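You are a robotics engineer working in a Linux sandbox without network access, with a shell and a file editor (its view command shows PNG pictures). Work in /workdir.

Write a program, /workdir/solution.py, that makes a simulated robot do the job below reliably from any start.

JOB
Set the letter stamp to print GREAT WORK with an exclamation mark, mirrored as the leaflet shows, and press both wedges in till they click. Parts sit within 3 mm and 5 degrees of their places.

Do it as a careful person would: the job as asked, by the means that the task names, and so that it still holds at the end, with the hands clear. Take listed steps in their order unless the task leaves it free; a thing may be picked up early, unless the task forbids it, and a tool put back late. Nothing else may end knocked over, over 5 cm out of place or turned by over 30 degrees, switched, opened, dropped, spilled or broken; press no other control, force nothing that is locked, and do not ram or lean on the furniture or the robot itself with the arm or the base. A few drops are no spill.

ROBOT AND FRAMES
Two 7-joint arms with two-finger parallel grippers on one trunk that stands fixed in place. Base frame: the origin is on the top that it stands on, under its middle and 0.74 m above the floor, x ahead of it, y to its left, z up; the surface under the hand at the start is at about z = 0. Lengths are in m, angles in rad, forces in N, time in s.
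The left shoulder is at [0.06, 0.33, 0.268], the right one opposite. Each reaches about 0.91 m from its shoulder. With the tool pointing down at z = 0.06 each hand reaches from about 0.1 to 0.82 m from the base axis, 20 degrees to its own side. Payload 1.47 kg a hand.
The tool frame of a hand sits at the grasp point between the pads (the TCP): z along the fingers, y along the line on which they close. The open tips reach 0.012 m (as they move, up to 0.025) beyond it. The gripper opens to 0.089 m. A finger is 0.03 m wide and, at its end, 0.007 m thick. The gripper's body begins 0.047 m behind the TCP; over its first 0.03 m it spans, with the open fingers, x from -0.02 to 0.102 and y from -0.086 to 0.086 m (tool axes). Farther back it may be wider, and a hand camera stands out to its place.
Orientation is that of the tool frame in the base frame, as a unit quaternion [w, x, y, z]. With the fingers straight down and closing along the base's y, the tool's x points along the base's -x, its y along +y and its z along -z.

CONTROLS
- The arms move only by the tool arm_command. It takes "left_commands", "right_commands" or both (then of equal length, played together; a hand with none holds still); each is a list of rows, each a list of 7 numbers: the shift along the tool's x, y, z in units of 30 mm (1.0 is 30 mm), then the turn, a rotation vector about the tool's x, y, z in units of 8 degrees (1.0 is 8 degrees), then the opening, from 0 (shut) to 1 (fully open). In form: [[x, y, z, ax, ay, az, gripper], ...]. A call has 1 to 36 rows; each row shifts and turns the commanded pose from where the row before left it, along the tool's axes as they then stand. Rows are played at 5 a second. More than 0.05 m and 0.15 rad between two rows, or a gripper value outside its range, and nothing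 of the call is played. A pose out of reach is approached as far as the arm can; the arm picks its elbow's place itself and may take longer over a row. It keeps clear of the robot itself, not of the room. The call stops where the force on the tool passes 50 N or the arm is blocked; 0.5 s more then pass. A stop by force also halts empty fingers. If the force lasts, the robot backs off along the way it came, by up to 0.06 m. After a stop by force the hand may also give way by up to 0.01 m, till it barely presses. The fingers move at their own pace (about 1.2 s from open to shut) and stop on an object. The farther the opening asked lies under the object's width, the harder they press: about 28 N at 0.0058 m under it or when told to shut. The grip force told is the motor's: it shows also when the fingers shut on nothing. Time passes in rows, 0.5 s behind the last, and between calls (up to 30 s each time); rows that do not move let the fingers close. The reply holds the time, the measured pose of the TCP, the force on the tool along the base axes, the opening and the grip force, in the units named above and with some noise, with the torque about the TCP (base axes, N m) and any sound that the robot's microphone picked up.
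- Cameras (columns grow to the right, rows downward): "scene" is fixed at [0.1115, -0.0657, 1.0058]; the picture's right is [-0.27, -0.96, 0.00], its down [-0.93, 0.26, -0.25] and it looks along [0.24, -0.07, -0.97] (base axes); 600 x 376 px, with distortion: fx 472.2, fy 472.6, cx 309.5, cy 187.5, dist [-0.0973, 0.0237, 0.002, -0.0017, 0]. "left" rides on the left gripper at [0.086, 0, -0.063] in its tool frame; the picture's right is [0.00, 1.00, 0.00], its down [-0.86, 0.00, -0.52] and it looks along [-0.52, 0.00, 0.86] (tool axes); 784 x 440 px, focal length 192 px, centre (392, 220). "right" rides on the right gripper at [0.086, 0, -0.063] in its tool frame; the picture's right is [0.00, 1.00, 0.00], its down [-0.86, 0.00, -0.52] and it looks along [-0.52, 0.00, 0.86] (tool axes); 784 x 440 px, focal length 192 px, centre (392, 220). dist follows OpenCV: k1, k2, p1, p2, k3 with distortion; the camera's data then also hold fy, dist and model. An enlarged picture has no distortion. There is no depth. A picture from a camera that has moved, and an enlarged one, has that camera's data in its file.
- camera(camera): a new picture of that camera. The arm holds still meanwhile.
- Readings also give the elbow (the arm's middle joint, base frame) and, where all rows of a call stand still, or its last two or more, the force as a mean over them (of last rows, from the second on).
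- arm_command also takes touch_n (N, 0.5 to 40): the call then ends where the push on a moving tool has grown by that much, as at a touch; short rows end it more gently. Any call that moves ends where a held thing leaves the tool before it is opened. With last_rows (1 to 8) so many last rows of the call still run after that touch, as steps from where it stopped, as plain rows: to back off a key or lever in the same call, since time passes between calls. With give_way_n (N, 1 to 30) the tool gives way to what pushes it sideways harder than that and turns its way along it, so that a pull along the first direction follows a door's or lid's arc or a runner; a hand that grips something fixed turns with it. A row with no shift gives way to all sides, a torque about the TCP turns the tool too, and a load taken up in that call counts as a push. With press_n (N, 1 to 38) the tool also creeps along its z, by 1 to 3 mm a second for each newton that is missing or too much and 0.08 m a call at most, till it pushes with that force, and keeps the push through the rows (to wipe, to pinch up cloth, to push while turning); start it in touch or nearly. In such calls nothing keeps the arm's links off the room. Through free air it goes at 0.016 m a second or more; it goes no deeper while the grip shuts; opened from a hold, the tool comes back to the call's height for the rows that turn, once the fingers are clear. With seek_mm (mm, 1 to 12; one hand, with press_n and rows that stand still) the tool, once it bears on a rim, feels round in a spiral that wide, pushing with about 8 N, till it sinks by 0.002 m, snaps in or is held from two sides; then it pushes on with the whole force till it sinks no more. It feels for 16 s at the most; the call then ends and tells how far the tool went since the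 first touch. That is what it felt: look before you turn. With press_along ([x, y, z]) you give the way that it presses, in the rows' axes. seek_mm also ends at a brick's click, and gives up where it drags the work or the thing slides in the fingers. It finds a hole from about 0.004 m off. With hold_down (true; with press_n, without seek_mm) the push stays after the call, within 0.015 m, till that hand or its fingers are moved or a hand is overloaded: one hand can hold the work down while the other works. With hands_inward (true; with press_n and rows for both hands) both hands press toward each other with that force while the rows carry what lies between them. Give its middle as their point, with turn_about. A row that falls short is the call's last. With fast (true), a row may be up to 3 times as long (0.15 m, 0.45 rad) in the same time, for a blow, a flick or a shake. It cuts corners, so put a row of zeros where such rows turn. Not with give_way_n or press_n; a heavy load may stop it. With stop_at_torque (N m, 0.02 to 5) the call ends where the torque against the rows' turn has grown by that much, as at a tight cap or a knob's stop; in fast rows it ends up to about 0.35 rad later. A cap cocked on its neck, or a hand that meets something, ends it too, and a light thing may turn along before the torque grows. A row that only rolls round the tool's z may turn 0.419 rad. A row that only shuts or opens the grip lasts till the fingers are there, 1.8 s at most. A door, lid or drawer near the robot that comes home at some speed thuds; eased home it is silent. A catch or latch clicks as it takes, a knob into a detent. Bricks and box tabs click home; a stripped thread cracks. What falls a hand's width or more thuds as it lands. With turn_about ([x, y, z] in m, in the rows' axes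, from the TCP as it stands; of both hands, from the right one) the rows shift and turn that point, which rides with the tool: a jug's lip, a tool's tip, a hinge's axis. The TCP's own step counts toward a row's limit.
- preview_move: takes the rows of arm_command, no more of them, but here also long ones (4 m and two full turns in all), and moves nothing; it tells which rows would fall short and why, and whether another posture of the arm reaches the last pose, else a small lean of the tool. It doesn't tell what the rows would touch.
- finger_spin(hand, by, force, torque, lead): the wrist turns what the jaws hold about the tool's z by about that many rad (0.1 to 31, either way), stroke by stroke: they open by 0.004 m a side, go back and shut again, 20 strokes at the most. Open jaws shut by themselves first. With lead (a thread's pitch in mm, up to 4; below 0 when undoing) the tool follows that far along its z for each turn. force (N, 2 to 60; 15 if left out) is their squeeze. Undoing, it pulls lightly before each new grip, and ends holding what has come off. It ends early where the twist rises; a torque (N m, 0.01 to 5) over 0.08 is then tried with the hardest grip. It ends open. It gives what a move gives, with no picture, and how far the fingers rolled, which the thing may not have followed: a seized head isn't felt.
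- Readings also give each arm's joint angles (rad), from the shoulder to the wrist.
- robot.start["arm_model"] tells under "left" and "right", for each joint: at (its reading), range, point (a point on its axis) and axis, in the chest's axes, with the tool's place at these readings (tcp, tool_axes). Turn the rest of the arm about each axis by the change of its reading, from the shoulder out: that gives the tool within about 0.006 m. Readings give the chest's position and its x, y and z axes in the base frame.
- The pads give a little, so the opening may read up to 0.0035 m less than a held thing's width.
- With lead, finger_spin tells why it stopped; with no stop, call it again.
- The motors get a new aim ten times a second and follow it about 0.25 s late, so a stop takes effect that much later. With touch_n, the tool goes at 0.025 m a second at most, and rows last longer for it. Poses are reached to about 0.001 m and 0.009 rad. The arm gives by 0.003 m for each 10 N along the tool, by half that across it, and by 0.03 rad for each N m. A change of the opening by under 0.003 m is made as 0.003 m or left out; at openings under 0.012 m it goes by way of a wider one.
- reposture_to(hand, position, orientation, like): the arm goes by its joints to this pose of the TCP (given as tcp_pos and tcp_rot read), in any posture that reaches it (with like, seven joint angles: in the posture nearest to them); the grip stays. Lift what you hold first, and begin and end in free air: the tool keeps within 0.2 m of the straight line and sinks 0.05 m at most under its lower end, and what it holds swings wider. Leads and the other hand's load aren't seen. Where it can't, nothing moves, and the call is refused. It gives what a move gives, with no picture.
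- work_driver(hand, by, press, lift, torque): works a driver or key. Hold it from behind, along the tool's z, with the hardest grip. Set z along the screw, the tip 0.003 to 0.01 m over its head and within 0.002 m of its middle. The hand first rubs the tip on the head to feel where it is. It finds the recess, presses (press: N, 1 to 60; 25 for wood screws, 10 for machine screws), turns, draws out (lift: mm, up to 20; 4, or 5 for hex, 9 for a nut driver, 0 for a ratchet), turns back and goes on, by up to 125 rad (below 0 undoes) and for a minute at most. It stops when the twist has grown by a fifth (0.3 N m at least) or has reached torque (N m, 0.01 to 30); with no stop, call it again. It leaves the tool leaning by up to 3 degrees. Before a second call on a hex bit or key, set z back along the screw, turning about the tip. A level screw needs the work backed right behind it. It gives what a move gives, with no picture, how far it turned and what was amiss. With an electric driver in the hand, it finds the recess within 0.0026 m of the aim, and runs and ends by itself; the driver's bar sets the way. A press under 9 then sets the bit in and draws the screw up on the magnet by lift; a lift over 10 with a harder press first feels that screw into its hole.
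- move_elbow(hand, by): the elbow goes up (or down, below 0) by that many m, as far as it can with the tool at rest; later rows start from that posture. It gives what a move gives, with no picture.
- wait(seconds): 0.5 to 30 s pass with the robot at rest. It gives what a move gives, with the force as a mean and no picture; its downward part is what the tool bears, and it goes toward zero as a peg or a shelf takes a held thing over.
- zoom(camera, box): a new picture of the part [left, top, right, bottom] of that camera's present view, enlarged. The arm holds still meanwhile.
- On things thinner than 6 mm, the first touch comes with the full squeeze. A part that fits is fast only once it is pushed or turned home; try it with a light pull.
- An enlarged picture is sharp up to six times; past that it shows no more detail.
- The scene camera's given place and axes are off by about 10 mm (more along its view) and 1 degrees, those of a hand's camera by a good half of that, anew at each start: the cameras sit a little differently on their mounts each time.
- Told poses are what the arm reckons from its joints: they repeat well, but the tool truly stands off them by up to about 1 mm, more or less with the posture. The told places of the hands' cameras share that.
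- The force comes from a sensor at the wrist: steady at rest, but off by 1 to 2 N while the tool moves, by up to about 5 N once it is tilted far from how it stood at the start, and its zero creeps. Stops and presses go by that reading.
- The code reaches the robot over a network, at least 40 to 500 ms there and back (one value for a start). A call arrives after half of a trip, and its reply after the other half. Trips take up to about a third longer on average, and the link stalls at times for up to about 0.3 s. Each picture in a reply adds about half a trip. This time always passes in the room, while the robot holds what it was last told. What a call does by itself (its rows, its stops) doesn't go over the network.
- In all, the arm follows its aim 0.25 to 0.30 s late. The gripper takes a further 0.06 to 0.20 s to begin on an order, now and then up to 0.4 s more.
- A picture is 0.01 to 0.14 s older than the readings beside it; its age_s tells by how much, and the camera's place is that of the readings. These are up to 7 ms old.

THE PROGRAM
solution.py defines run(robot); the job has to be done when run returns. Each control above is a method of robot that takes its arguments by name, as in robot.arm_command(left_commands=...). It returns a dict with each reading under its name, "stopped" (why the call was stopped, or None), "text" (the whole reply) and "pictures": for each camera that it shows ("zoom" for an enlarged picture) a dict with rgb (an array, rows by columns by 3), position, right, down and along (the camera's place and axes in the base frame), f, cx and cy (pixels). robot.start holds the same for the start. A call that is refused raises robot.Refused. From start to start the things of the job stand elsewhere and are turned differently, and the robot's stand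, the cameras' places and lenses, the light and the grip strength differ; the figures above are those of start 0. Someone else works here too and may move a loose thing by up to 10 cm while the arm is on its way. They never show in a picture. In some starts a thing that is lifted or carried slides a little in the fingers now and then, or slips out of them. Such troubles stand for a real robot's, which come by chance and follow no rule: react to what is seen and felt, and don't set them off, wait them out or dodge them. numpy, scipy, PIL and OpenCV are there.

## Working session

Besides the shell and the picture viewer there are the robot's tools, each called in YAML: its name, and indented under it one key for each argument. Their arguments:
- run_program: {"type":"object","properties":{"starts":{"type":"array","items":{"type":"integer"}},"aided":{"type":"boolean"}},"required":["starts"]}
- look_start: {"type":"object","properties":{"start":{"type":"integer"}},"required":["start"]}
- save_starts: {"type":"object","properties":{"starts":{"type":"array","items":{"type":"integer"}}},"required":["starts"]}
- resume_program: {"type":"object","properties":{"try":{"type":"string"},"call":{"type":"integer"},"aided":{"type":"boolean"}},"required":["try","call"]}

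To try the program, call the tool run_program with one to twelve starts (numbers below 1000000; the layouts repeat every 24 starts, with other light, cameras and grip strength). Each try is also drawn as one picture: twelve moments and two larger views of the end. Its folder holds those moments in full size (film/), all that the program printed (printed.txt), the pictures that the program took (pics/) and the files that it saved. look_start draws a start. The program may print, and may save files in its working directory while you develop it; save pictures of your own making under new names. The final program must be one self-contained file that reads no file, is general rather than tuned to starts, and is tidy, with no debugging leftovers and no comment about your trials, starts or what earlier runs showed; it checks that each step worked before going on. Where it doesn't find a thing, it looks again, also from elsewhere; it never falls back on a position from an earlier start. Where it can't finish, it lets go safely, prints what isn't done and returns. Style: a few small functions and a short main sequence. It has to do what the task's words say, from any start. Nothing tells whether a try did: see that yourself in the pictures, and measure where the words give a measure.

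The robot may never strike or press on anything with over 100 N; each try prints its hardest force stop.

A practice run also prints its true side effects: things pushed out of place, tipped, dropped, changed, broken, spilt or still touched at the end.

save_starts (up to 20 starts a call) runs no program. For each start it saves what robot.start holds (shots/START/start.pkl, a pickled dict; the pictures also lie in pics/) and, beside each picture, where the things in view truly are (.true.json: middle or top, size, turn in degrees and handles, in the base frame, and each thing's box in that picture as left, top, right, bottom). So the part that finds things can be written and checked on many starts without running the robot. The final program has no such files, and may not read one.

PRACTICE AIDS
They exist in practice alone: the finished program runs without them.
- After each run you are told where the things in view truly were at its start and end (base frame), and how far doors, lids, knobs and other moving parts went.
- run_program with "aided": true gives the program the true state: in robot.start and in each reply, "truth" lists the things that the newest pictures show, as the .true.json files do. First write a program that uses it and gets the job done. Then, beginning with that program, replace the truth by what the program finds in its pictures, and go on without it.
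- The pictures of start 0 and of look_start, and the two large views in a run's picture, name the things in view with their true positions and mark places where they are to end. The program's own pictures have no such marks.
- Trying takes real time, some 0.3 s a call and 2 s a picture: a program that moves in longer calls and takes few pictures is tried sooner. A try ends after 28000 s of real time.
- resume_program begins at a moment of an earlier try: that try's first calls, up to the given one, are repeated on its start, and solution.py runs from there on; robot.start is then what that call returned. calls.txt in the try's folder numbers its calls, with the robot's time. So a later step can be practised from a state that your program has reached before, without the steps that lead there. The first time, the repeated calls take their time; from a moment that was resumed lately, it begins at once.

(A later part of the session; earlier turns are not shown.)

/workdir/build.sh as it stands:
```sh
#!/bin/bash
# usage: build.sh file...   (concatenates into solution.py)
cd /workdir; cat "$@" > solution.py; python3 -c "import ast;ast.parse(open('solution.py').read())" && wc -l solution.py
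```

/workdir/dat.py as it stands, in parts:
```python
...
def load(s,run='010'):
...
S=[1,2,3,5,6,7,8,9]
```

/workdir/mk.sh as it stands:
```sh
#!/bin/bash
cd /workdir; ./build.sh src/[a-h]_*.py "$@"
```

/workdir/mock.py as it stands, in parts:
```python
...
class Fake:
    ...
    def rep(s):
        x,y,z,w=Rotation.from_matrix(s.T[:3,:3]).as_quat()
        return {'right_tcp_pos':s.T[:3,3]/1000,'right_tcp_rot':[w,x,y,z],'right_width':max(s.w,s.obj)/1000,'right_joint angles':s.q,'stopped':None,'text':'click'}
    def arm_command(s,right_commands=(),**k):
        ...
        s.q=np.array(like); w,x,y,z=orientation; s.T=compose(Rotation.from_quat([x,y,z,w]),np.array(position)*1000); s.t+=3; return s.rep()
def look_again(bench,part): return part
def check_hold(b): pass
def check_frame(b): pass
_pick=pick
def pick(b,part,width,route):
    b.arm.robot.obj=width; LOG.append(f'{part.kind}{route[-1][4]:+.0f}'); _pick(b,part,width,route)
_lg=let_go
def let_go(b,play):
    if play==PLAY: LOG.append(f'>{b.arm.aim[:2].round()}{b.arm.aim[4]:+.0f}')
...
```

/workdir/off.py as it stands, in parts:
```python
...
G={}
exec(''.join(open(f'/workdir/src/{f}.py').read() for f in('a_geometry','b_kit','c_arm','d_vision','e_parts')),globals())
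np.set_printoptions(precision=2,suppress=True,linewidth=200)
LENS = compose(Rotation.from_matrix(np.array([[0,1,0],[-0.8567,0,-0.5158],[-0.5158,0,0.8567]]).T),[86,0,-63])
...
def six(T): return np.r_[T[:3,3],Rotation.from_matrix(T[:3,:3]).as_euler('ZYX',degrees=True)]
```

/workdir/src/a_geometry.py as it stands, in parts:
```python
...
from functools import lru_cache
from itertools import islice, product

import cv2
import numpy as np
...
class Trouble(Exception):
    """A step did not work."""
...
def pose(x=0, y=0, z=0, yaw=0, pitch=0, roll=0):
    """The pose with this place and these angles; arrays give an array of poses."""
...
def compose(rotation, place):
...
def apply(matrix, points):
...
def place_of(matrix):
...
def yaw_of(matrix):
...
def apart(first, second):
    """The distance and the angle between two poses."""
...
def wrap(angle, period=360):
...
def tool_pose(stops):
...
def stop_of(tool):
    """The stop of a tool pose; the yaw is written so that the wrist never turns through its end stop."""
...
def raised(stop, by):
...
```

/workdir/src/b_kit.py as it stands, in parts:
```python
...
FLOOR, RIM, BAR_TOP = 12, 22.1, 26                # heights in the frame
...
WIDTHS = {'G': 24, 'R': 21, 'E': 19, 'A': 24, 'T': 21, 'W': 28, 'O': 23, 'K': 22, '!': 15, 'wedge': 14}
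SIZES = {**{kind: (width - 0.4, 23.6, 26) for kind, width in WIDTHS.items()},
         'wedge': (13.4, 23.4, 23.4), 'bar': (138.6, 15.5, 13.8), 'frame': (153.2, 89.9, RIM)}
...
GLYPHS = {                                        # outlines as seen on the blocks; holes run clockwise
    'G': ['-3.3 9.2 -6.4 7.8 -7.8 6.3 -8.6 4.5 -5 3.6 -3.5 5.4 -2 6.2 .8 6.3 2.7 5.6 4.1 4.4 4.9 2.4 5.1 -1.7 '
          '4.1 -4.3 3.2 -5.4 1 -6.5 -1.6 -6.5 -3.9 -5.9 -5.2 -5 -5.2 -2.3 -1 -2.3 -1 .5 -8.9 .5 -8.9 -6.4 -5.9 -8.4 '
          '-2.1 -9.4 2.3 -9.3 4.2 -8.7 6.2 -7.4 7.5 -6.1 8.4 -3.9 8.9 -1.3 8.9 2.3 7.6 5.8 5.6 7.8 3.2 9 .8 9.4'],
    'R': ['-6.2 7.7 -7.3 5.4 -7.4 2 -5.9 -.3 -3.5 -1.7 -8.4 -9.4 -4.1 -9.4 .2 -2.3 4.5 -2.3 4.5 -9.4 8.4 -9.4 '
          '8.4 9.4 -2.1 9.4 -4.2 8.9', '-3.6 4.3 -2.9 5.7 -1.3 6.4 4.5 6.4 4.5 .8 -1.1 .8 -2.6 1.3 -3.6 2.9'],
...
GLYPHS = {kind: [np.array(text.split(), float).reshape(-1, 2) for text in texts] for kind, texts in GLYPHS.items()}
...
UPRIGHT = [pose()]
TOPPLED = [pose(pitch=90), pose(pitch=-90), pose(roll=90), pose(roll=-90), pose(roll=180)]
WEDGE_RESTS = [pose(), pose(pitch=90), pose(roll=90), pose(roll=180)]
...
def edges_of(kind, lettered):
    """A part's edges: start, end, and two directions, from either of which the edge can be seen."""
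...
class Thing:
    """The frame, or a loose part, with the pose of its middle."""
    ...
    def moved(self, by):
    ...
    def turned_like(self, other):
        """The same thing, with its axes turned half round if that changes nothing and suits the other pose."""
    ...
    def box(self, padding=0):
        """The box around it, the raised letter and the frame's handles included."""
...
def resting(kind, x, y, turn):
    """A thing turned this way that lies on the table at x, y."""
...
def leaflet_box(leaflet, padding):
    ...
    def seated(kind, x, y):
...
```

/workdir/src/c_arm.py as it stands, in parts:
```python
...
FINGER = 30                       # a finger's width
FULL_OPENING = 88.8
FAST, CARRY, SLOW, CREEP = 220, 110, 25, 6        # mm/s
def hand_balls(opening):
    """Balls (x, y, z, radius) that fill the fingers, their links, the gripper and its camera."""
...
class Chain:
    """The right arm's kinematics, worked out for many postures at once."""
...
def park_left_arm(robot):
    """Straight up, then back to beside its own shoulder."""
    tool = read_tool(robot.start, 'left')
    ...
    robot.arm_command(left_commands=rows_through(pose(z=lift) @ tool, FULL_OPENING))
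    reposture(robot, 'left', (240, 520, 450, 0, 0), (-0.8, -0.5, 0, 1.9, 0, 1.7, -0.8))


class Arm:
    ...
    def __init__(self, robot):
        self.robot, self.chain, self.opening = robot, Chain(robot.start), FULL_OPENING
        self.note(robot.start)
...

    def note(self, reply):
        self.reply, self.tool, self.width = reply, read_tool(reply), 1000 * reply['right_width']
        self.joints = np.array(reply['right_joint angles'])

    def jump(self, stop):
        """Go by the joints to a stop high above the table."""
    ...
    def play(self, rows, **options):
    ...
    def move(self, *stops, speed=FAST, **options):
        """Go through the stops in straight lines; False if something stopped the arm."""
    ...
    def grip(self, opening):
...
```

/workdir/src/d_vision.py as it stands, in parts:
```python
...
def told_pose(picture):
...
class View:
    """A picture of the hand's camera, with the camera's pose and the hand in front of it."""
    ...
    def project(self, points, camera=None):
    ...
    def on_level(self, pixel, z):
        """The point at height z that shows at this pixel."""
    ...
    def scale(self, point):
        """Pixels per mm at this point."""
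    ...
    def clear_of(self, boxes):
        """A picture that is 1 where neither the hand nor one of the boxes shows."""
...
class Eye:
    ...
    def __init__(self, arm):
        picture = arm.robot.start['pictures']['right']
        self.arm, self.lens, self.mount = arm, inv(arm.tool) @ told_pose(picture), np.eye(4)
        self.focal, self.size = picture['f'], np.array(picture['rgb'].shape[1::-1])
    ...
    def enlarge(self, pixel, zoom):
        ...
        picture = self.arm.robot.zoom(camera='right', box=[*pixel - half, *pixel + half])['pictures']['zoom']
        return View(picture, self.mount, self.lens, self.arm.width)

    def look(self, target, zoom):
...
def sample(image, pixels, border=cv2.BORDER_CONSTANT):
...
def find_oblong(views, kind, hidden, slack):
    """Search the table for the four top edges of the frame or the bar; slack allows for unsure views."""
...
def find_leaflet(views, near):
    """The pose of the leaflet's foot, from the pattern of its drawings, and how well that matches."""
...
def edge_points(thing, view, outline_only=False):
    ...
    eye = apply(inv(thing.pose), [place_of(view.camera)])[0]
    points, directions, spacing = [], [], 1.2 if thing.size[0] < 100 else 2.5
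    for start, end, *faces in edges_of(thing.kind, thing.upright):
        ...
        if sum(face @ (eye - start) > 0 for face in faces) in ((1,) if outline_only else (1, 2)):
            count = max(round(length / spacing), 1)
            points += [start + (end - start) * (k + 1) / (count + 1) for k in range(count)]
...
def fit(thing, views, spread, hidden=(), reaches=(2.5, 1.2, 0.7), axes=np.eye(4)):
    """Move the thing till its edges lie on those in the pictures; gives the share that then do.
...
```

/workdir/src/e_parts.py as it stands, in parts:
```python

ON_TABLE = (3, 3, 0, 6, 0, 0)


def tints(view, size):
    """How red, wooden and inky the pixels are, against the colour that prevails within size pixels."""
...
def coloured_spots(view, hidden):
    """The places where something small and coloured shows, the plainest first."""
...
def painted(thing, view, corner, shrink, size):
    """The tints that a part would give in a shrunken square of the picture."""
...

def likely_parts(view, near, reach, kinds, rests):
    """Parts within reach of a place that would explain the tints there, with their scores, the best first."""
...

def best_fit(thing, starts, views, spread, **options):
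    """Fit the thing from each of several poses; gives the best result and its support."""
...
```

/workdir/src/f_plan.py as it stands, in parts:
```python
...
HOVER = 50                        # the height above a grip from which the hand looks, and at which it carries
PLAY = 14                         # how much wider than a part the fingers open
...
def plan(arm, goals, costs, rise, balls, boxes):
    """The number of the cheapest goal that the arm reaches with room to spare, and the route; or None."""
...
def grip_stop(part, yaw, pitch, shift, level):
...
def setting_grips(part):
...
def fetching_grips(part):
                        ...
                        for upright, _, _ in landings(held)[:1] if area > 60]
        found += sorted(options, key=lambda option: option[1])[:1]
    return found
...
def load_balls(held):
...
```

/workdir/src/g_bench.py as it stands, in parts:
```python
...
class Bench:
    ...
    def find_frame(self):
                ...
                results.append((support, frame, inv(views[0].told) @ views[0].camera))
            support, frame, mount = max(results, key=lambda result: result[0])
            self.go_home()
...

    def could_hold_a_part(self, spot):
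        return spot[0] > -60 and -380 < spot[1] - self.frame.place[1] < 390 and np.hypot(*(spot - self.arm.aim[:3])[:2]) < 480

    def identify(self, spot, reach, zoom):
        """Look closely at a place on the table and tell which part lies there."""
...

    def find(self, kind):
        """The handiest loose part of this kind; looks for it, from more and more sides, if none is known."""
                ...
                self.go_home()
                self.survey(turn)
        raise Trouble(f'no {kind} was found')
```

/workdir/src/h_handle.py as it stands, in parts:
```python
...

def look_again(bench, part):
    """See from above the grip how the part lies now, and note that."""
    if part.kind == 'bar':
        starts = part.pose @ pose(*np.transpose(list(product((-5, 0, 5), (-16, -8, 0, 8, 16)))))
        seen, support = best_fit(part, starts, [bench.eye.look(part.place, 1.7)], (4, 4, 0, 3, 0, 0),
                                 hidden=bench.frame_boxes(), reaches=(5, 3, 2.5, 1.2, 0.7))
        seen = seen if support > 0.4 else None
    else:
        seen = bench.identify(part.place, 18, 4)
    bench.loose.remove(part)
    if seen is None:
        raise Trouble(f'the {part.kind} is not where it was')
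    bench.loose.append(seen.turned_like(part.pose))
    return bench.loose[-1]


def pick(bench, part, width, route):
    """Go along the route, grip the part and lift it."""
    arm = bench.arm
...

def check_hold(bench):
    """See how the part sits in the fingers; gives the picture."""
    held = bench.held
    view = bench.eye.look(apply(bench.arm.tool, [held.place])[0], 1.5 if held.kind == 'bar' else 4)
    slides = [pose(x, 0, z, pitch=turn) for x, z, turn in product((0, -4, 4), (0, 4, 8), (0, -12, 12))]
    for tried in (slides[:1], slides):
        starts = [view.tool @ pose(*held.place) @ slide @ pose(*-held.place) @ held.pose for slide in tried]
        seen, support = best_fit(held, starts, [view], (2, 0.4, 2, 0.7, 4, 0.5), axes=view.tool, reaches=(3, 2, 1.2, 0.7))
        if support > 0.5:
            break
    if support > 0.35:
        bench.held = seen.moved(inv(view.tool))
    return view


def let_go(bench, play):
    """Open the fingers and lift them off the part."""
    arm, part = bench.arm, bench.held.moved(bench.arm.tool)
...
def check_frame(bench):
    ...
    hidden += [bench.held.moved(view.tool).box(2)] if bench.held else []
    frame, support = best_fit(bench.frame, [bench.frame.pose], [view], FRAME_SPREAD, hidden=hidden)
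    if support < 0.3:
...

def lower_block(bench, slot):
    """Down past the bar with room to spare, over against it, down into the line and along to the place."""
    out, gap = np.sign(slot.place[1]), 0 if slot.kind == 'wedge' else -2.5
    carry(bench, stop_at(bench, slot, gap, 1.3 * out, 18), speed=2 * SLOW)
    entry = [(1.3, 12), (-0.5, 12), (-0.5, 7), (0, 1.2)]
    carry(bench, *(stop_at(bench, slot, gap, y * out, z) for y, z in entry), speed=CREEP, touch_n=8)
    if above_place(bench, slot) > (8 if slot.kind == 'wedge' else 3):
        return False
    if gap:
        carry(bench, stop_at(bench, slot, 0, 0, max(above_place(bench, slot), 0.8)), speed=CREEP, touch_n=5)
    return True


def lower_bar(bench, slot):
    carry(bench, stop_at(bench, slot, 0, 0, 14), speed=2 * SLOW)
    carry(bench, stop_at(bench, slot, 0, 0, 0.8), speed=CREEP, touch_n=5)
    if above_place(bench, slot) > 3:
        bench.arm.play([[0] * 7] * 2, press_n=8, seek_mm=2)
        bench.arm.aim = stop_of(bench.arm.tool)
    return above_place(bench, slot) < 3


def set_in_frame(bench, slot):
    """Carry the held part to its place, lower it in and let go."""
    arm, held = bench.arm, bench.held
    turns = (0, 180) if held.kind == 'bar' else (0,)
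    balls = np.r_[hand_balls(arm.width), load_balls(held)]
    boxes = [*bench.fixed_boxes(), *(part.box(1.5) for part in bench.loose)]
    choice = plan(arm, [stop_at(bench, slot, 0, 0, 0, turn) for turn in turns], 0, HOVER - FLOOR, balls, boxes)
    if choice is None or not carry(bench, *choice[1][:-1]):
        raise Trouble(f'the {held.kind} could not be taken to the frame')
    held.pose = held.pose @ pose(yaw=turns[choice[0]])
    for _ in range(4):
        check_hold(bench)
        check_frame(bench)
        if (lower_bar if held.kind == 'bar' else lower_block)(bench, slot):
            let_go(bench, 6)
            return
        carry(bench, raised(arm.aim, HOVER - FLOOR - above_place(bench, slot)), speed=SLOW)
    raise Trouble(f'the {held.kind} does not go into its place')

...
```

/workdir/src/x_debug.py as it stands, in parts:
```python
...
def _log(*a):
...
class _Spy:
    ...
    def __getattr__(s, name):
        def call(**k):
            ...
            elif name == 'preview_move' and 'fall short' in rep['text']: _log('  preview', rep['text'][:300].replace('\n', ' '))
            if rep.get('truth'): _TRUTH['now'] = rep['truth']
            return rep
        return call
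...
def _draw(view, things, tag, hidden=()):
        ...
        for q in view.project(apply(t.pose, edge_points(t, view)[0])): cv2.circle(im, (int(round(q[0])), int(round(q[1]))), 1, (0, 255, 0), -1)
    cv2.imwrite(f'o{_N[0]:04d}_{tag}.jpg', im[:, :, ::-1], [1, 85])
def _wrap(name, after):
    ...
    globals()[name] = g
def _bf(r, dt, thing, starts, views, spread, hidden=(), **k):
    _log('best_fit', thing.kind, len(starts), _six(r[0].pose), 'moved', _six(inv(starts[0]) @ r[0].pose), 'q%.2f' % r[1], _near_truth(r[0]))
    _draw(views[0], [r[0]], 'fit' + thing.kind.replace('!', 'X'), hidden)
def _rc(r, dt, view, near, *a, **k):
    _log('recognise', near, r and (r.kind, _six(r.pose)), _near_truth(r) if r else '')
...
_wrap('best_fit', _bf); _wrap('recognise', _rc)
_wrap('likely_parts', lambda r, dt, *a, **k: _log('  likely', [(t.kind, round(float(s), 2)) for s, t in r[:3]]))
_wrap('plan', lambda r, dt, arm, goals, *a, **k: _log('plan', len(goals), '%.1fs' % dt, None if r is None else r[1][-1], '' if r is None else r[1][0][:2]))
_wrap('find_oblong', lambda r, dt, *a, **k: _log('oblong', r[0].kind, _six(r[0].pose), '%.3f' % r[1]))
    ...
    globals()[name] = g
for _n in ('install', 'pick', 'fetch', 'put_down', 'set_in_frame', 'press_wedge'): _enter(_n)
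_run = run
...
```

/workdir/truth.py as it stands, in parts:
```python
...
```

View /workdir/v/m1.png

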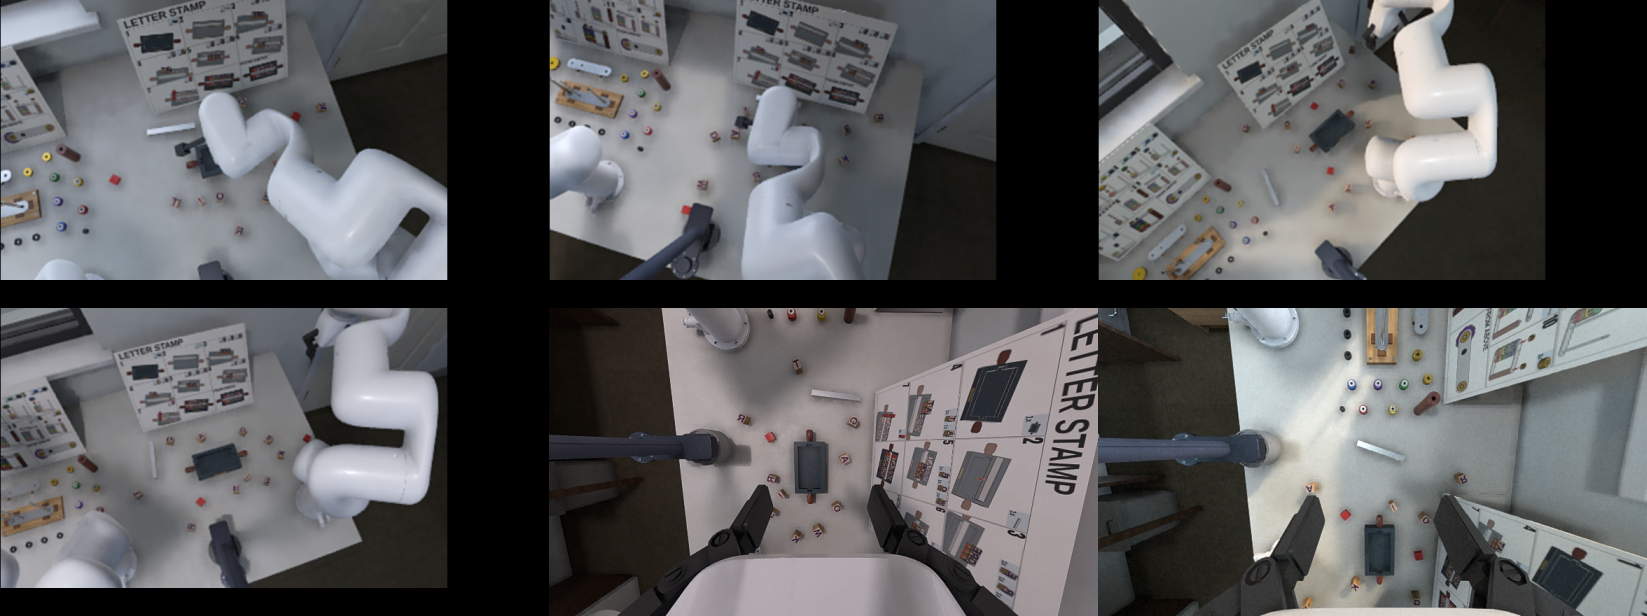

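View /workdir/v/m2.png

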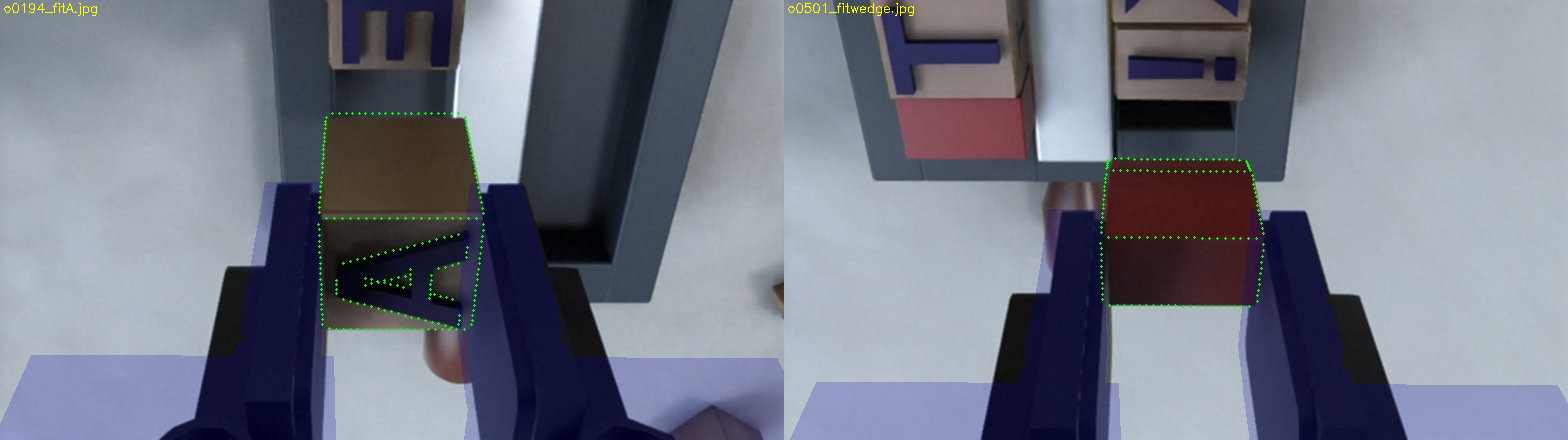

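```bash
cd /workdir && cat > t17.py <<'EOF'
from off import *
import re,json
warn=__import__('warnings'); warn.simplefilter('ignore')
def pic(run,s,n):
    d=json.load(open(f'runs/{run}_start{s}/pics/{n:03d}_zoom.json')); d['rgb']=cv2.imread(f'runs/{run}_start{s}/pics/{n:03d}_zoom.png')[:,:,::-1]; return d
num=lambda t:np.array(t.replace(',',' ').split(),float)
D=[]
for s in (0,1):
    st=pickle.load(open(f'runs/011_start{s}/state00.pkl','rb')); prev=''; seen=set()
    for l in open(f'runs/011_start{s}/log.txt'):
        m=re.match(r'\[(\d+) .*best_fit (\S) 1 \[(.*?)\] moved \[(.*?)\]',l)
        if m and m[2] not in seen:
            seen.add(m[2]); T=pose(*num(m[3]))@inv(pose(*num(m[4]))); D.append(('hold',m[2],T@pose(z=-13),View(pic('011',s,int(m[1])),st['mount'],LENS,24)))
        m=re.match(r"\[(\d+) .*recognise .*\('(\S)', array\(\[(.*?)\]",l)
        if m and 'pick' in last and int(m[1])!=93: D.append(('hover',m[2],pose(*num(m[3]))@pose(z=-13),View(pic('011',s,int(m[1])),st['mount'],LENS,38)))
        if '>>' in l or 'repo' in l: last=l
G0={k:[o.copy() for o in v] for k,v in GLYPHS.items()}
def ev(H,rel,gs,mx,my):
    global RELIEF
    RELIEF=rel; edges_of.cache_clear()
    for k in G0: GLYPHS[k]=[o*gs for o in G0[k]]; SIZES[k]=(WIDTHS[k]-mx,24-my,H)
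    R={'hold':[],'hover':[]}
    for tag,k,T,v in D:
        t=Thing(k,T@pose(z=H/2)); p0=t.pose.copy(); q=fit(t,[v],(2,.6,2,.7,4,.5),axes=v.tool,reaches=(3,2,1.2,.7,.5)); R[tag].append((q,*six(inv(p0)@t.pose)[[2,4]]))
    print(H,rel,gs,mx,my,*[f'{k} q{np.mean(r,0)[0]:.3f} dz{np.mean(r,0)[1]:.2f}±{np.std(r,0)[1]:.2f} p±{np.std(r,0)[2]:.2f}' for k,r in R.items()])
print(len(D))
for a in [(26,2,1,.4,.4),(25,3,1,.4,.4),(25,2,1,.4,.4),(24,3,1,.4,.4),(24,4,1,.4,.4),(25.5,2.5,1,.4,.4),(25,3,.985,.4,.4),(25,3,.97,.4,.4),(25,3,.985,.8,.8),(25,3,.985,0,0),(25.5,2.5,.985,.6,.6),(25.5,2,.985,.6,.6)]: ev(*a)
EOF
python3 t17.py
```

```text
Traceback (most recent call last):
  File "/workdir/t17.py", line 15, in <module>
    if m and 'pick' in last and int(m[1])!=93: D.append(('hover',m[2],pose(*num(m[3]))@pose(z=-13),View(pic('011',s,int(m[1])),st['mount'],LENS,38)))
                                                                                                        ~~~^^^^^^^^^^^^^^^^^^^
  File "/workdir/t17.py", line 5, in pic
    d=json.load(open(f'runs/{run}_start{s}/pics/{n:03d}_zoom.json')); d['rgb']=cv2.imread(f'runs/{run}_start{s}/pics/{n:03d}_zoom.png')[:,:,::-1]; return d
                ~~~~^^^^^^^^^^^^^^^^^^^^^^^^^^^^^^^^^^^^^^^^^^^^^^^
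FileNotFoundError: [Errno 2] No such file or directory: 'runs/011_start0/pics/116_zoom.json'
```

```bash
cd /workdir && ls runs/011_start0/pics/*.png | wc -l; ls runs/011_start0/pics/*zoom.png | sed 's/.*\///; s/_zoom.png//' | tr '\n' ' '; echo; ls runs/011_start1/pics/*zoom.png | sed 's/.*\///; s/_zoom.png//' | tr '\n' ' '; ls runs/011_start0 | grep -v jpg | tr '\n' ' '; du -sh runs; df -h . | tail -1
```

```text
122
006 009 013 016 020 023 031 032 033 034 035 036 037 038 040 041 042 043 046 047 048 049 050 051 052 054 055 058 060 061 062 064 065 066 071 080 081 088 089 097 098 112 118 124 125 126 129 131 134 138 146 147 153 154 168 177 178 190 198 199 205 206 218 226 227 233 234 239 240 245 247 252 265 272 273 285 293 294 305 311 324 332 333 338 339 344 345 351 352 363 371 372 383 389 401 409 410 415 416 421 422 428 429 440 447 448 460 467 468 480 485 498 506 507 522 527 542 549 550 
006 009 013 016 020 023 031 032 033 034 035 036 037 038 040 041 044 045 046 047 048 049 050 051 052 053 055 056 058 059 060 062 065 066 071 080 081 093 099 100 102 105 107 113 121 122 134 142 143 156 164 165 177 185 186 200 205 218 227 228 240 248 249 261 270 271 282 290 291 303 310 311 323 330 331 343 348 362 370 371 calls.txt film film.png log.txt pics printed.txt solution.py state00.pkl state01.pkl state02.pkl state03.pkl state04.pkl state05.pkl state06.pkl state07.pkl state08.pkl state09.pkl state10.pkl state11.pkl state12.pkl 618M	runs
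/dev/vda        252G  2.1G   80G   3% /
```

```bash
cd /workdir && cat >> dat.py <<'EOF'
import json,functools
@functools.lru_cache
def zmap(run,s):
    d=f'/workdir/runs/{run}_start{s}'
    calls=[int(l.split()[0]) for l in open(d+'/calls.txt') if l.split()[-1]=='zoom']
    return dict(zip(calls,sorted(glob.glob(d+'/pics/*_zoom.png'),key=lambda f:int(f.split('/')[-1].split('_')[0]))))
def pic(run,s,n):
    f=zmap(run,s)[n]; d=json.load(open(f[:-3]+'json')); d['rgb']=cv2.imread(f)[:,:,::-1]; return d
EOF
sed -i '/^def pic/,+1d' t17.py; python3 t17.py
```

```text
41
26 2 1 0.4 0.4 hold q0.723 dz-1.70±0.88 p±0.97 hover q0.730 dz-1.15±0.53 p±0.72
25 3 1 0.4 0.4 hold q0.804 dz-0.61±0.80 p±0.77 hover q0.775 dz-0.42±0.47 p±0.53
25 2 1 0.4 0.4 hold q0.804 dz-0.61±0.80 p±0.77 hover q0.775 dz-0.42±0.47 p±0.53
24 3 1 0.4 0.4 hold q0.772 dz1.05±0.80 p±1.38 hover q0.765 dz0.64±0.53 p±1.32
24 4 1 0.4 0.4 hold q0.772 dz1.05±0.80 p±1.38 hover q0.765 dz0.64±0.53 p±1.32
25.5 2.5 1 0.4 0.4 hold q0.773 dz-1.32±0.85 p±0.70 hover q0.748 dz-0.81±0.46 p±0.46
25 3 0.985 0.4 0.4 hold q0.768 dz-0.49±0.81 p±0.76 hover q0.743 dz-0.21±0.52 p±0.47
25 3 0.97 0.4 0.4 hold q0.746 dz-0.33±0.74 p±0.90 hover q0.697 dz-0.18±0.56 p±0.57
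25 3 0.985 0.8 0.8 hold q0.798 dz0.09±0.64 p±0.62 hover q0.779 dz1.11±0.47 p±0.42
25 3 0.985 0 0 hold q0.712 dz-0.92±0.93 p±1.03 hover q0.676 dz-1.56±0.72 p±0.65
25.5 2.5 0.985 0.6 0.6 hold q0.765 dz-0.88±0.83 p±0.74 hover q0.757 dz0.05±0.48 p±0.52
25.5 2 0.985 0.6 0.6 hold q0.765 dz-0.88±0.83 p±0.74 hover q0.757 dz0.05±0.48 p±0.52
```

```bash
cd /workdir && sed -i 's/    RELIEF=rel; /    import off; off.RELIEF=rel; /' t17.py && sed -i '$d' t17.py && cat >> t17.py <<'EOF'
for a in [(25,2,1,.4,.4),(25,2.5,1,.4,.4),(25,3,1,.4,.4),(25,3,1,.6,.6),(25,3,.99,.6,.6),(25,3,1.01,.6,.6),(25,2.5,1,.6,.6),(25,2,1,.6,.6),(25,1.5,1,.6,.6),(24.7,2.5,1,.6,.6),(24.7,3,1,.5,.5),(25,2.5,1,.8,.5),(25,2.5,1,.4,.7),(25,2.5,1.01,.6,.6)]: ev(*a)
EOF
python3 t17.py
```

```text
41
25 2 1 0.4 0.4 hold q0.804 dz-0.61±0.80 p±0.77 hover q0.775 dz-0.42±0.47 p±0.53
25 2.5 1 0.4 0.4 hold q0.705 dz-0.69±0.82 p±1.09 hover q0.731 dz-0.69±0.42 p±0.67
25 3 1 0.4 0.4 hold q0.691 dz-0.60±0.83 p±1.47 hover q0.705 dz-0.63±0.46 p±0.79
25 3 1 0.6 0.6 hold q0.705 dz-0.22±0.79 p±1.35 hover q0.698 dz-0.02±0.43 p±0.71
25 3 0.99 0.6 0.6 hold q0.679 dz-0.23±0.81 p±1.21 hover q0.696 dz0.13±0.42 p±0.56
25 3 1.01 0.6 0.6 hold q0.707 dz-0.26±0.77 p±1.36 hover q0.694 dz-0.10±0.49 p±0.74
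25 2.5 1 0.6 0.6 hold q0.713 dz-0.34±0.76 p±0.95 hover q0.741 dz-0.08±0.41 p±0.67
25 2 1 0.6 0.6 hold q0.820 dz-0.28±0.77 p±0.70 hover q0.785 dz0.16±0.43 p±0.58
25 1.5 1 0.6 0.6 hold q0.813 dz0.04±0.73 p±0.73 hover q0.775 dz0.55±0.50 p±0.56
24.7 2.5 1 0.6 0.6 hold q0.717 dz0.10±0.79 p±1.12 hover q0.753 dz0.26±0.42 p±0.81
24.7 3 1 0.5 0.5 hold q0.684 dz0.02±0.83 p±1.60 hover q0.720 dz-0.00±0.47 p±0.86
25 2.5 1 0.8 0.5 hold q0.720 dz-0.17±0.76 p±0.83 hover q0.760 dz0.03±0.46 p±0.64
25 2.5 1 0.4 0.7 hold q0.694 dz-0.46±0.79 p±1.16 hover q0.706 dz-0.04±0.45 p±0.59
25 2.5 1.01 0.6 0.6 hold q0.718 dz-0.33±0.77 p±1.05 hover q0.727 dz-0.24±0.43 p±0.75
```

```bash
cd /workdir && python3 - <<'EOF'
def sub(f,*pairs):
    s=open(f'src/{f}.py').read()
    for a,b in pairs:
        assert a in s,(f,a); s=s.replace(a,b)
    open(f'src/{f}.py','w').write(s)
def between(f,a,b,new):
    s=open(f'src/{f}.py').read(); i=s.index(a); j=s.index(b,i) if b else len(s)
    open(f'src/{f}.py','w').write(s[:i]+new+s[j:])
open('ed.py','w').write('''def sub(f,*pairs):
    s=open(f'/workdir/src/{f}.py').read()
    for a,b in pairs:
        assert a in s,(f,a); s=s.replace(a,b)
    open(f'/workdir/src/{f}.py','w').write(s)
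def between(f,a,b,new):
    s=open(f'/workdir/src/{f}.py').read(); i=s.index(a); j=s.index(b,i) if b else len(s)
    open(f'/workdir/src/{f}.py','w').write(s[:i]+new+s[j:])
''')
sub('b_kit',("(width - 0.4, 23.6, 26)","(width - 0.6, 23.4, 25)"))
sub('c_arm',("(240, 520, 450, 0, 0), (-0.8, -0.5, 0, 1.9, 0, 1.7, -0.8)","(330, 650, 450, 0, 0), (-0.7, 0, 0, 1.5, 0, 1.6, -0.7)"),
 ("Straight up, then back to beside its own shoulder.","Straight up, then out to its own side."),
 ("self.robot, self.chain, self.opening = robot, Chain(robot.start), FULL_OPENING","self.robot, self.chain, self.opening, self.clicks = robot, Chain(robot.start), FULL_OPENING, 0"),
 ("        self.joints = np.array(reply['right_joint angles'])\n","        self.joints = np.array(reply['right_joint angles'])\n        self.clicks += any(sound in reply['text'].partition('heard')[2] for sound in ('snap', 'click'))\n"))
sub('d_vision',("self.arm, self.lens, self.mount = arm, inv(arm.tool) @ told_pose(picture), np.eye(4)","self.arm, self.lens, self.mount, self.lenses = arm, inv(arm.tool) @ told_pose(picture), np.eye(4), []"),
 ("        return View(picture, self.mount","""        self.lenses.append(inv(self.arm.tool) @ told_pose(picture))
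        lenses = np.array(self.lenses)
        self.lens = compose(Rotation.from_matrix(lenses[:, :3, :3]).mean(), np.median(place_of(lenses), 0))
        return View(picture, self.mount"""),
 ("1.2 if thing.size[0] < 100 else 2.5","{'frame': 2.5, 'bar': 5}.get(thing.kind, 1.2)"),
 ("max(round(length / spacing), 1)","max(round(length / spacing), 14 if thing.kind == 'bar' else 1)"))
between('e_parts','def likely_parts','def best_fit','''class Patch:
    """The tints of a picture within reach of a place, against which parts are tried."""
    CELL, SIZE, WEIGHTS = 0.75, 72, np.float32([1, 0.7, 1.3])

    def __init__(self, view, near, reach):
        self.view, self.near, self.margin = view, near, round(reach / self.CELL)
        self.shrink = self.CELL * view.scale(near)
        self.corner = view.project(near) - self.shrink * self.SIZE / 2
        cells = np.stack(np.meshgrid(*[np.arange(-self.margin, self.SIZE + self.margin)] * 2), -1)
        colours = tints(view, 90 * view.scale(near)) * view.clear_of([])[..., None]
        self.seen = cv2.GaussianBlur(sample(colours, self.corner + self.shrink * cells), (0, 0), 0.7) * self.WEIGHTS

    def match(self, thing):
        """How well the part explains the tints, from 0 to 1, and the part shifted to where it does so best."""
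        picture = painted(thing, self.view, self.corner, self.shrink, self.SIZE)
        picture = cv2.GaussianBlur(picture, (0, 0), 0.7) * self.WEIGHTS
        norm = np.linalg.norm(picture) + 1e-6
        _, score, _, (u, v) = cv2.minMaxLoc(cv2.matchTemplate(self.seen, picture, cv2.TM_CCORR) / norm)
        around = self.seen[v:v + self.SIZE, u:u + self.SIZE][cv2.dilate(picture.sum(2), np.ones((11, 11))) > 0]
        pixel = self.view.project(thing.place) + self.shrink * (np.array([u, v]) - self.margin)
        shift = self.view.on_level(pixel, thing.place[2]) - thing.place
        return score / max(np.linalg.norm(around), norm / 3), thing.moved(pose(*shift))

    def likely(self, kinds, rests):
        """The parts that explain the tints best."""
        found = [max((self.match(resting(kind, *self.near[:2], pose(yaw=yaw) @ rest))
                      for yaw in range(quarter, quarter + 90, 9)), key=itemgetter(0))
                 for kind, rest, quarter in product(kinds, rests, range(0, 360, 90))]
        return [thing for score, thing in sorted(found, key=itemgetter(0))[-6:] if score > 0.85]


def recognise(views, near, kinds, rests, expected=None):
    """The part that lies on the table near a place, or None; where it is a close thing, the expected one."""
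    patches = [Patch(view, near, 18) for view in views]
    trials = [(0, thing) for patch in patches for thing in patch.likely(kinds, rests)]
    trials += [(0.015, patches[0].match(expected)[1])] if expected else []
    rated = [(0, None)]
    for bonus, thing in trials:
        support = fit(thing, views, ON_TABLE)
        score = np.mean([patch.match(thing)[0] for patch in patches])
        rated += [(score + support / 4 + bonus, thing)] * int(score > 0.87 and support > 0.35)
    return max(rated, key=itemgetter(0))[1]


''')
sub('a_geometry',("from itertools import islice, product\n","from itertools import islice, product\nfrom operator import itemgetter\n"))
sub('f_plan',("key=lambda option: option[1]","key=itemgetter(1)"))
sub('g_bench',("key=lambda result: result[0]","key=itemgetter(0)"),("self.survey(turn)","self.survey(turn, kind)"))
between('g_bench','    def identify','    def find(','''    def identify(self, spot, sought):
        """Look closely at a coloured spot and tell which part lies there; the sought block may have toppled."""
        view = self.eye.look(spot, 6)
        if sample(tints(view, 90 * view.scale(spot)), view.project(spot)[None, None])[0, 0, 0] > 0.5:
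            return recognise([view], spot, ['wedge'], WEDGE_RESTS)
        return recognise([view], spot, GLYPHS, UPRIGHT) or sought in GLYPHS and recognise([view], spot, [sought], TOPPLED)

    def survey(self, turn, sought):
        """Look the table over and note the loose parts that are not known yet."""
        def new(place, room):
            return all(np.hypot(*(place - part.place)[:2]) > room for part in self.loose)

        views, known = [], len(self.loose)
        for view in self.outlooks(turn):
            views.append(view)
            for spot in coloured_spots(view, [leaflet_box(self.leaflet, 0), *self.frame_boxes()]):
                part = set(self.missing()) - {'bar'} and self.on_table(spot) and new(spot, 20) and self.identify(spot, sought)
                if part and new(part.place, 12):
                    self.loose.append(part)
            if not self.missing():
                break
        self.leaflet, _ = find_leaflet(views, self.leaflet)
        if 'bar' in self.missing():
            bar, score = find_oblong(views, 'bar', [leaflet_box(self.leaflet, 2), self.frame.box(3)], 3)
            self.loose += [bar] * int(score > 0.04)
        for part in self.loose[known:]:
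            if part.kind in GLYPHS and not part.upright:
                views = list(self.views_around(part.place, 190, 4))
                seen = views and recognise(views, part.place, [part.kind], UPRIGHT + TOPPLED)
                part.pose = (seen or part).pose

''')
sub('g_bench',("def could_hold_a_part","def on_table"))
between('h_handle','def look_again','def pick','''def look_again(bench, part):
    """See from above the grip how the part lies now, and note that."""
    if part.kind == 'bar':
        starts = part.pose @ pose(*np.transpose(list(product((-6, -3, 0, 3, 6), (-16, -8, 0, 8, 16)))))
        view = bench.eye.look(part.place, 1.7)
        seen, support = best_fit(part, starts, [view], (4, 4, 0, 3, 0, 0), bench.frame_boxes(), (5, 3, 2.5, 1.2, 0.7))
        seen = along_bar(seen, view, ON_TABLE)[0] if support > 0.4 else None
    else:
        kinds, rests = (['wedge'], WEDGE_RESTS) if part.kind == 'wedge' else (GLYPHS, UPRIGHT)
        seen = recognise([bench.eye.look(part.place, 4)], part.place, kinds, rests, expected=part)
    bench.loose.remove(part)
    if seen is None:
        raise Trouble(f'the {part.kind} is not where it was')
    bench.loose.append(seen.turned_like(part.pose))
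    return bench.loose[-1]


''')
between('e_parts','def best_fit',None,'''def best_fit(thing, starts, views, spread, *options):
    """Fit the thing from each of several poses; gives the best result and its support."""
    things = [Thing(thing.kind, start) for start in starts]
    supports = [fit(trial, views, spread, *options) for trial in things]
    return things[np.argmax(supports)], max(supports)


def along_bar(bar, view, spread, axes=np.eye(4)):
    """Fit the bar from several places along its length, as the edges of an end are easily taken for each other."""
    return best_fit(bar, bar.pose @ pose(np.arange(-3, 4)), [view], spread, (), (1.2, 0.8, 0.6), axes)
''')
between('h_handle','def check_hold','def let_go','''def check_hold(bench):
    """See how the part sits in the fingers, where it may have slid."""
    held = bench.held
    view = bench.eye.look(apply(bench.arm.tool, [held.place])[0], 1.5 if held.kind == 'bar' else 4)
    slides = [pose(x, 0, z, pitch=turn) for x, z, turn in product((0, -4, 4), (0, 4, 8, -4), (0, -6, 6, -14, 14))]
    for tried in (slides[:1], slides):
        starts = [view.tool @ pose(*held.place) @ slide @ pose(*-held.place) @ held.pose for slide in tried]
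        seen, support = best_fit(held, starts, [view], IN_HAND, (), (3, 2, 1.2, 0.7), view.tool)
        if held.kind == 'bar':
            seen, support = along_bar(seen, view, IN_HAND, view.tool)
        if support > 0.6:
            break
    if support > 0.35:
        bench.held = seen.moved(inv(view.tool))


''')
sub('e_parts',("ON_TABLE = (3, 3, 0, 6, 0, 0)\n","ON_TABLE = (3, 3, 0, 6, 0, 0)\nIN_HAND = (1.5, 0.4, 1, 0.7, 2, 0.5)\nIN_FRAME = (2, 1, 0.7, 3, 2, 2)\n"))
sub('h_handle',("FRAME_SPREAD, hidden=hidden)","FRAME_SPREAD, hidden)"))
between('h_handle','def lower_block',None,'''def lower_block(bench, slot):
    """Feel for the rim, move over against the bar, go down into the line and along it to the place."""
    def stops(*path):
        return [stop_at(bench, slot, gap, y * np.sign(slot.place[1]), z + error) for y, z in path]

    gap, error, rim = 0 if slot.kind == 'wedge' else -2.5, 0, RIM - FLOOR
    if not carry(bench, *stops((2, 32), (2, rim + 4)), speed=SLOW, touch_n=6):
        return False
    if not carry(bench, *stops((2, rim - 4)), speed=CREEP, touch_n=4):
        error = above_place(bench, slot) - rim - 0.6
        carry(bench, *stops((2, rim + 1.8), (-1, rim + 1.8)), speed=2 * CREEP)
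    carry(bench, *stops((-1, rim - 4), (0, 1.5), (0, 0.8)), speed=2 * CREEP, touch_n=8)
    height = above_place(bench, slot)
    if height - error > (7 if slot.kind == 'wedge' else 3):
        return False
    if gap:
        carry(bench, stop_at(bench, slot, 0, 0, height), speed=CREEP, touch_n=5)
    return True


def lower_bar(bench, slot):
    """Straight down; an end that bears on the rim is felt into its notch."""
    carry(bench, stop_at(bench, slot, 0, 0, 14), speed=SLOW, touch_n=5)
    carry(bench, stop_at(bench, slot, 0, 0, 0.8), speed=CREEP, touch_n=5)
    for _ in range(3):
        if above_place(bench, slot) < 2.5:
            break
        bench.arm.play([[0] * 7] * 2, press_n=8, seek_mm=3)
        bench.arm.aim = stop_of(bench.arm.tool)
    return above_place(bench, slot) < 2.5


def set_in_frame(bench, slot):
    """Carry the held part to its place, lower it in and let go."""
    arm, held = bench.arm, bench.held
    turns = (0, 180) if held.kind == 'bar' else (0,)
    balls = np.r_[hand_balls(arm.width), load_balls(held)]
    boxes = [*bench.fixed_boxes(), *(part.box(1.5) for part in bench.loose)]
    choice = plan(arm, [stop_at(bench, slot, 0, 0, 0, turn) for turn in turns], 0, HOVER - FLOOR, balls, boxes)
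    if choice is None or not carry(bench, *choice[1][:-1]):
        raise Trouble(f'the {held.kind} could not be taken to the frame')
    held.pose = held.pose @ pose(yaw=turns[choice[0]])
    for _ in range(4):
        check_frame(bench)
        check_hold(bench)
        if (lower_bar if held.kind == 'bar' else lower_block)(bench, slot):
            let_go(bench, 6)
            return
        carry(bench, raised(arm.aim, HOVER - FLOOR - above_place(bench, slot)), speed=SLOW)
    raise Trouble(f'the {held.kind} does not go into its place')


def is_in_place(bench, slot):
    """Whether a picture shows the part within 3 mm and 5 degrees of its place."""
    due = slot.moved(bench.frame.pose)
    view = bench.eye.look(due.place, 1.6 if slot.kind == 'bar' else 4)
    seen, support = best_fit(due, due.pose @ pose(np.array([0, -2, 2])), [view], IN_FRAME)
    distance, angle = apart(due.pose, seen.pose)
    return support > 0.2 and distance < 3 and angle < 5


def press_wedge(bench, slot, clicks):
    """Press on the wedge with the shut fingertips, harder and harder, till one more click has been heard."""
    arm, wedge = bench.arm, slot.moved(bench.frame.pose)
    yaw = arm.aim[3] + wrap(yaw_of(wedge.pose) - arm.aim[3], 180)
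    shift = -np.cos(np.radians(yaw - yaw_of(wedge.pose))) * (FINGER / 2 - 4)
    top = grip_stop(wedge, yaw, 0, shift, FLOOR + slot.size[2])
    arm.grip(0)
    arm.move(raised(top, 12), speed=CARRY)
    for depth in (4, 9, 13, 16, 19, 22):
        if not arm.move(raised(top, -depth), speed=2 * CREEP) or arm.clicks > clicks:
            break
    arm.move(raised(top, HOVER), speed=2 * SLOW)
    return arm.clicks > clicks


def place(bench, slot):
    """One step toward having the part in its place; True once it is there."""
    part = bench.find(slot.kind)
    bench.go_home()
    choice = plan(bench.arm, setting_grips(part), 0, HOVER, hand_balls(part.size[1] + PLAY), bench.boxes(but=part))
    if choice is None:
        fetch(bench, part)
        return False
    pick(bench, part, part.size[1], choice[1])
    set_in_frame(bench, slot)
    if not is_in_place(bench, slot):
        print('not in place', slot.kind)
    return True


def install(bench, slot):
    """Find the part for this place and set it there; a step that fails is begun anew."""
    clicks = bench.arm.clicks
    for _ in range(12):
        try:
            if place(bench, slot):
                break
        except Trouble as trouble:
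            print(f'Trying again: {trouble}.')
            if bench.held:
                put_down(bench)
    else:
        raise Trouble(f'the {slot.kind} could not be set')
    bench.wanted.remove(slot)
    bench.seated.append(slot)
    if slot.kind == 'wedge' and not any(press_wedge(bench, slot, clicks) for _ in range(2)):
        print('A wedge did not click.')


def run(robot):
    bench = Bench(robot)
    try:
        park_left_arm(robot)
        bench.arm.move(raised(bench.arm.aim, max(360 - bench.arm.aim[2], 0)))
        bench.find_frame()
        for slot in list(bench.wanted):
            install(bench, slot)
    except Trouble as trouble:
        print(f'Stopped: {trouble}.')
    bench.go_home()
''')
sub('x_debug',("def _bf(r, dt, thing, starts, views, spread, hidden=(), **k):","def _bf(r, dt, thing, starts, views, spread, hidden=(), *a):"),
 ("def _rc(r, dt, view, near, *a, **k):","def _rc(r, dt, views, near, *a, **k):\n    view = views[0]"),
 ("_wrap('likely_parts', lambda r, dt, *a, **k: _log('  likely', [(t.kind, round(float(s), 2)) for s, t in r[:3]]))\n","import warnings; warnings.simplefilter('ignore')\n"),
 ("    _draw(views[0], [r[0]], 'fit'","    if _B and thing.kind == 'frame': _log('  told-aim', _six(inv(tool_pose(_B[0].arm.aim)) @ views[0].tool))\n    _draw(views[0], [r[0]], 'fit'"),
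 ("'press_wedge'): _enter","'press_wedge', 'is_in_place'): _enter"),
 ("    cv2.imwrite(f'o{_N[0]:04d}_{tag}.jpg'","    cv2.imwrite(f'o{_N[0]:04d}_{tag}.jpg'"),
 ("            if rep.get('truth'): _TRUTH['now'] = rep['truth']","            if rep.get('truth'): _TRUTH['now'] = rep['truth']\n            if 'heard' in rep['text'] and 'text' not in _TRUTH: _TRUTH['text'] = 1; _log('TEXT', repr(rep['text'][-300:]), list(rep))"))
s=open('mock.py').read()
s=s.replace("def check_frame(b): pass","def check_frame(b): pass\ndef is_in_place(b,s): return True").replace("'text':'click'","'text':'heard: snap'")
open('mock.py','w').write(s)
EOF
python3 mock.py 3 | cut -c1-300; cat > t11.py <<'EOF'
from off import *
M=pickle.load(open('mounts.pkl','rb')); rng=np.random.default_rng(1); bad=0;n=0
for s in S[:4]:
    log,T=load(s)
    for (tag,p,_,_),v in zip([l for l in log if l[0].startswith('part')],views(log,'part',M[s][0])):
        name=tag.split(':')[1]
        P=np.array(tag.split(':')[2].strip('[]').split(),float); t=[t for t in T if t['name']==name and np.hypot(*(np.array(t['centre'])*1000-P)[:2])<1][0]
        if 'block' not in name: continue
        kind=name.split()[1].upper() if 'letter' in name else '!'
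        th=recognise([v],P+[*rng.normal(size=2)*6,0],GLYPHS,UPRIGHT); n+=1
        if not(th and th.kind==kind and abs(wrap(yaw_of(th.pose)-t['yaw'],180 if kind=='O' else 360))<4): bad+=1; print(s,kind,th and th.kind)
print(n,bad)
EOF
python3 t11.py; ./mk.sh src/x_debug.py
```

```text
3 missing [] bar-0 G-0 R-0 E+12 >[ 393. -116.]+12 E+0 A-0 T+0 W-0 O-0 R-0 K+12 >[ 393. -176.]+12 K-0 !-0 wedge+22 >[198. 111.]-68 wedge-0 wedge-68 >[ 390. -221.]+22 wedge-0 bad 0 t 499 cpu 7
40 0
1249 solution.py
```

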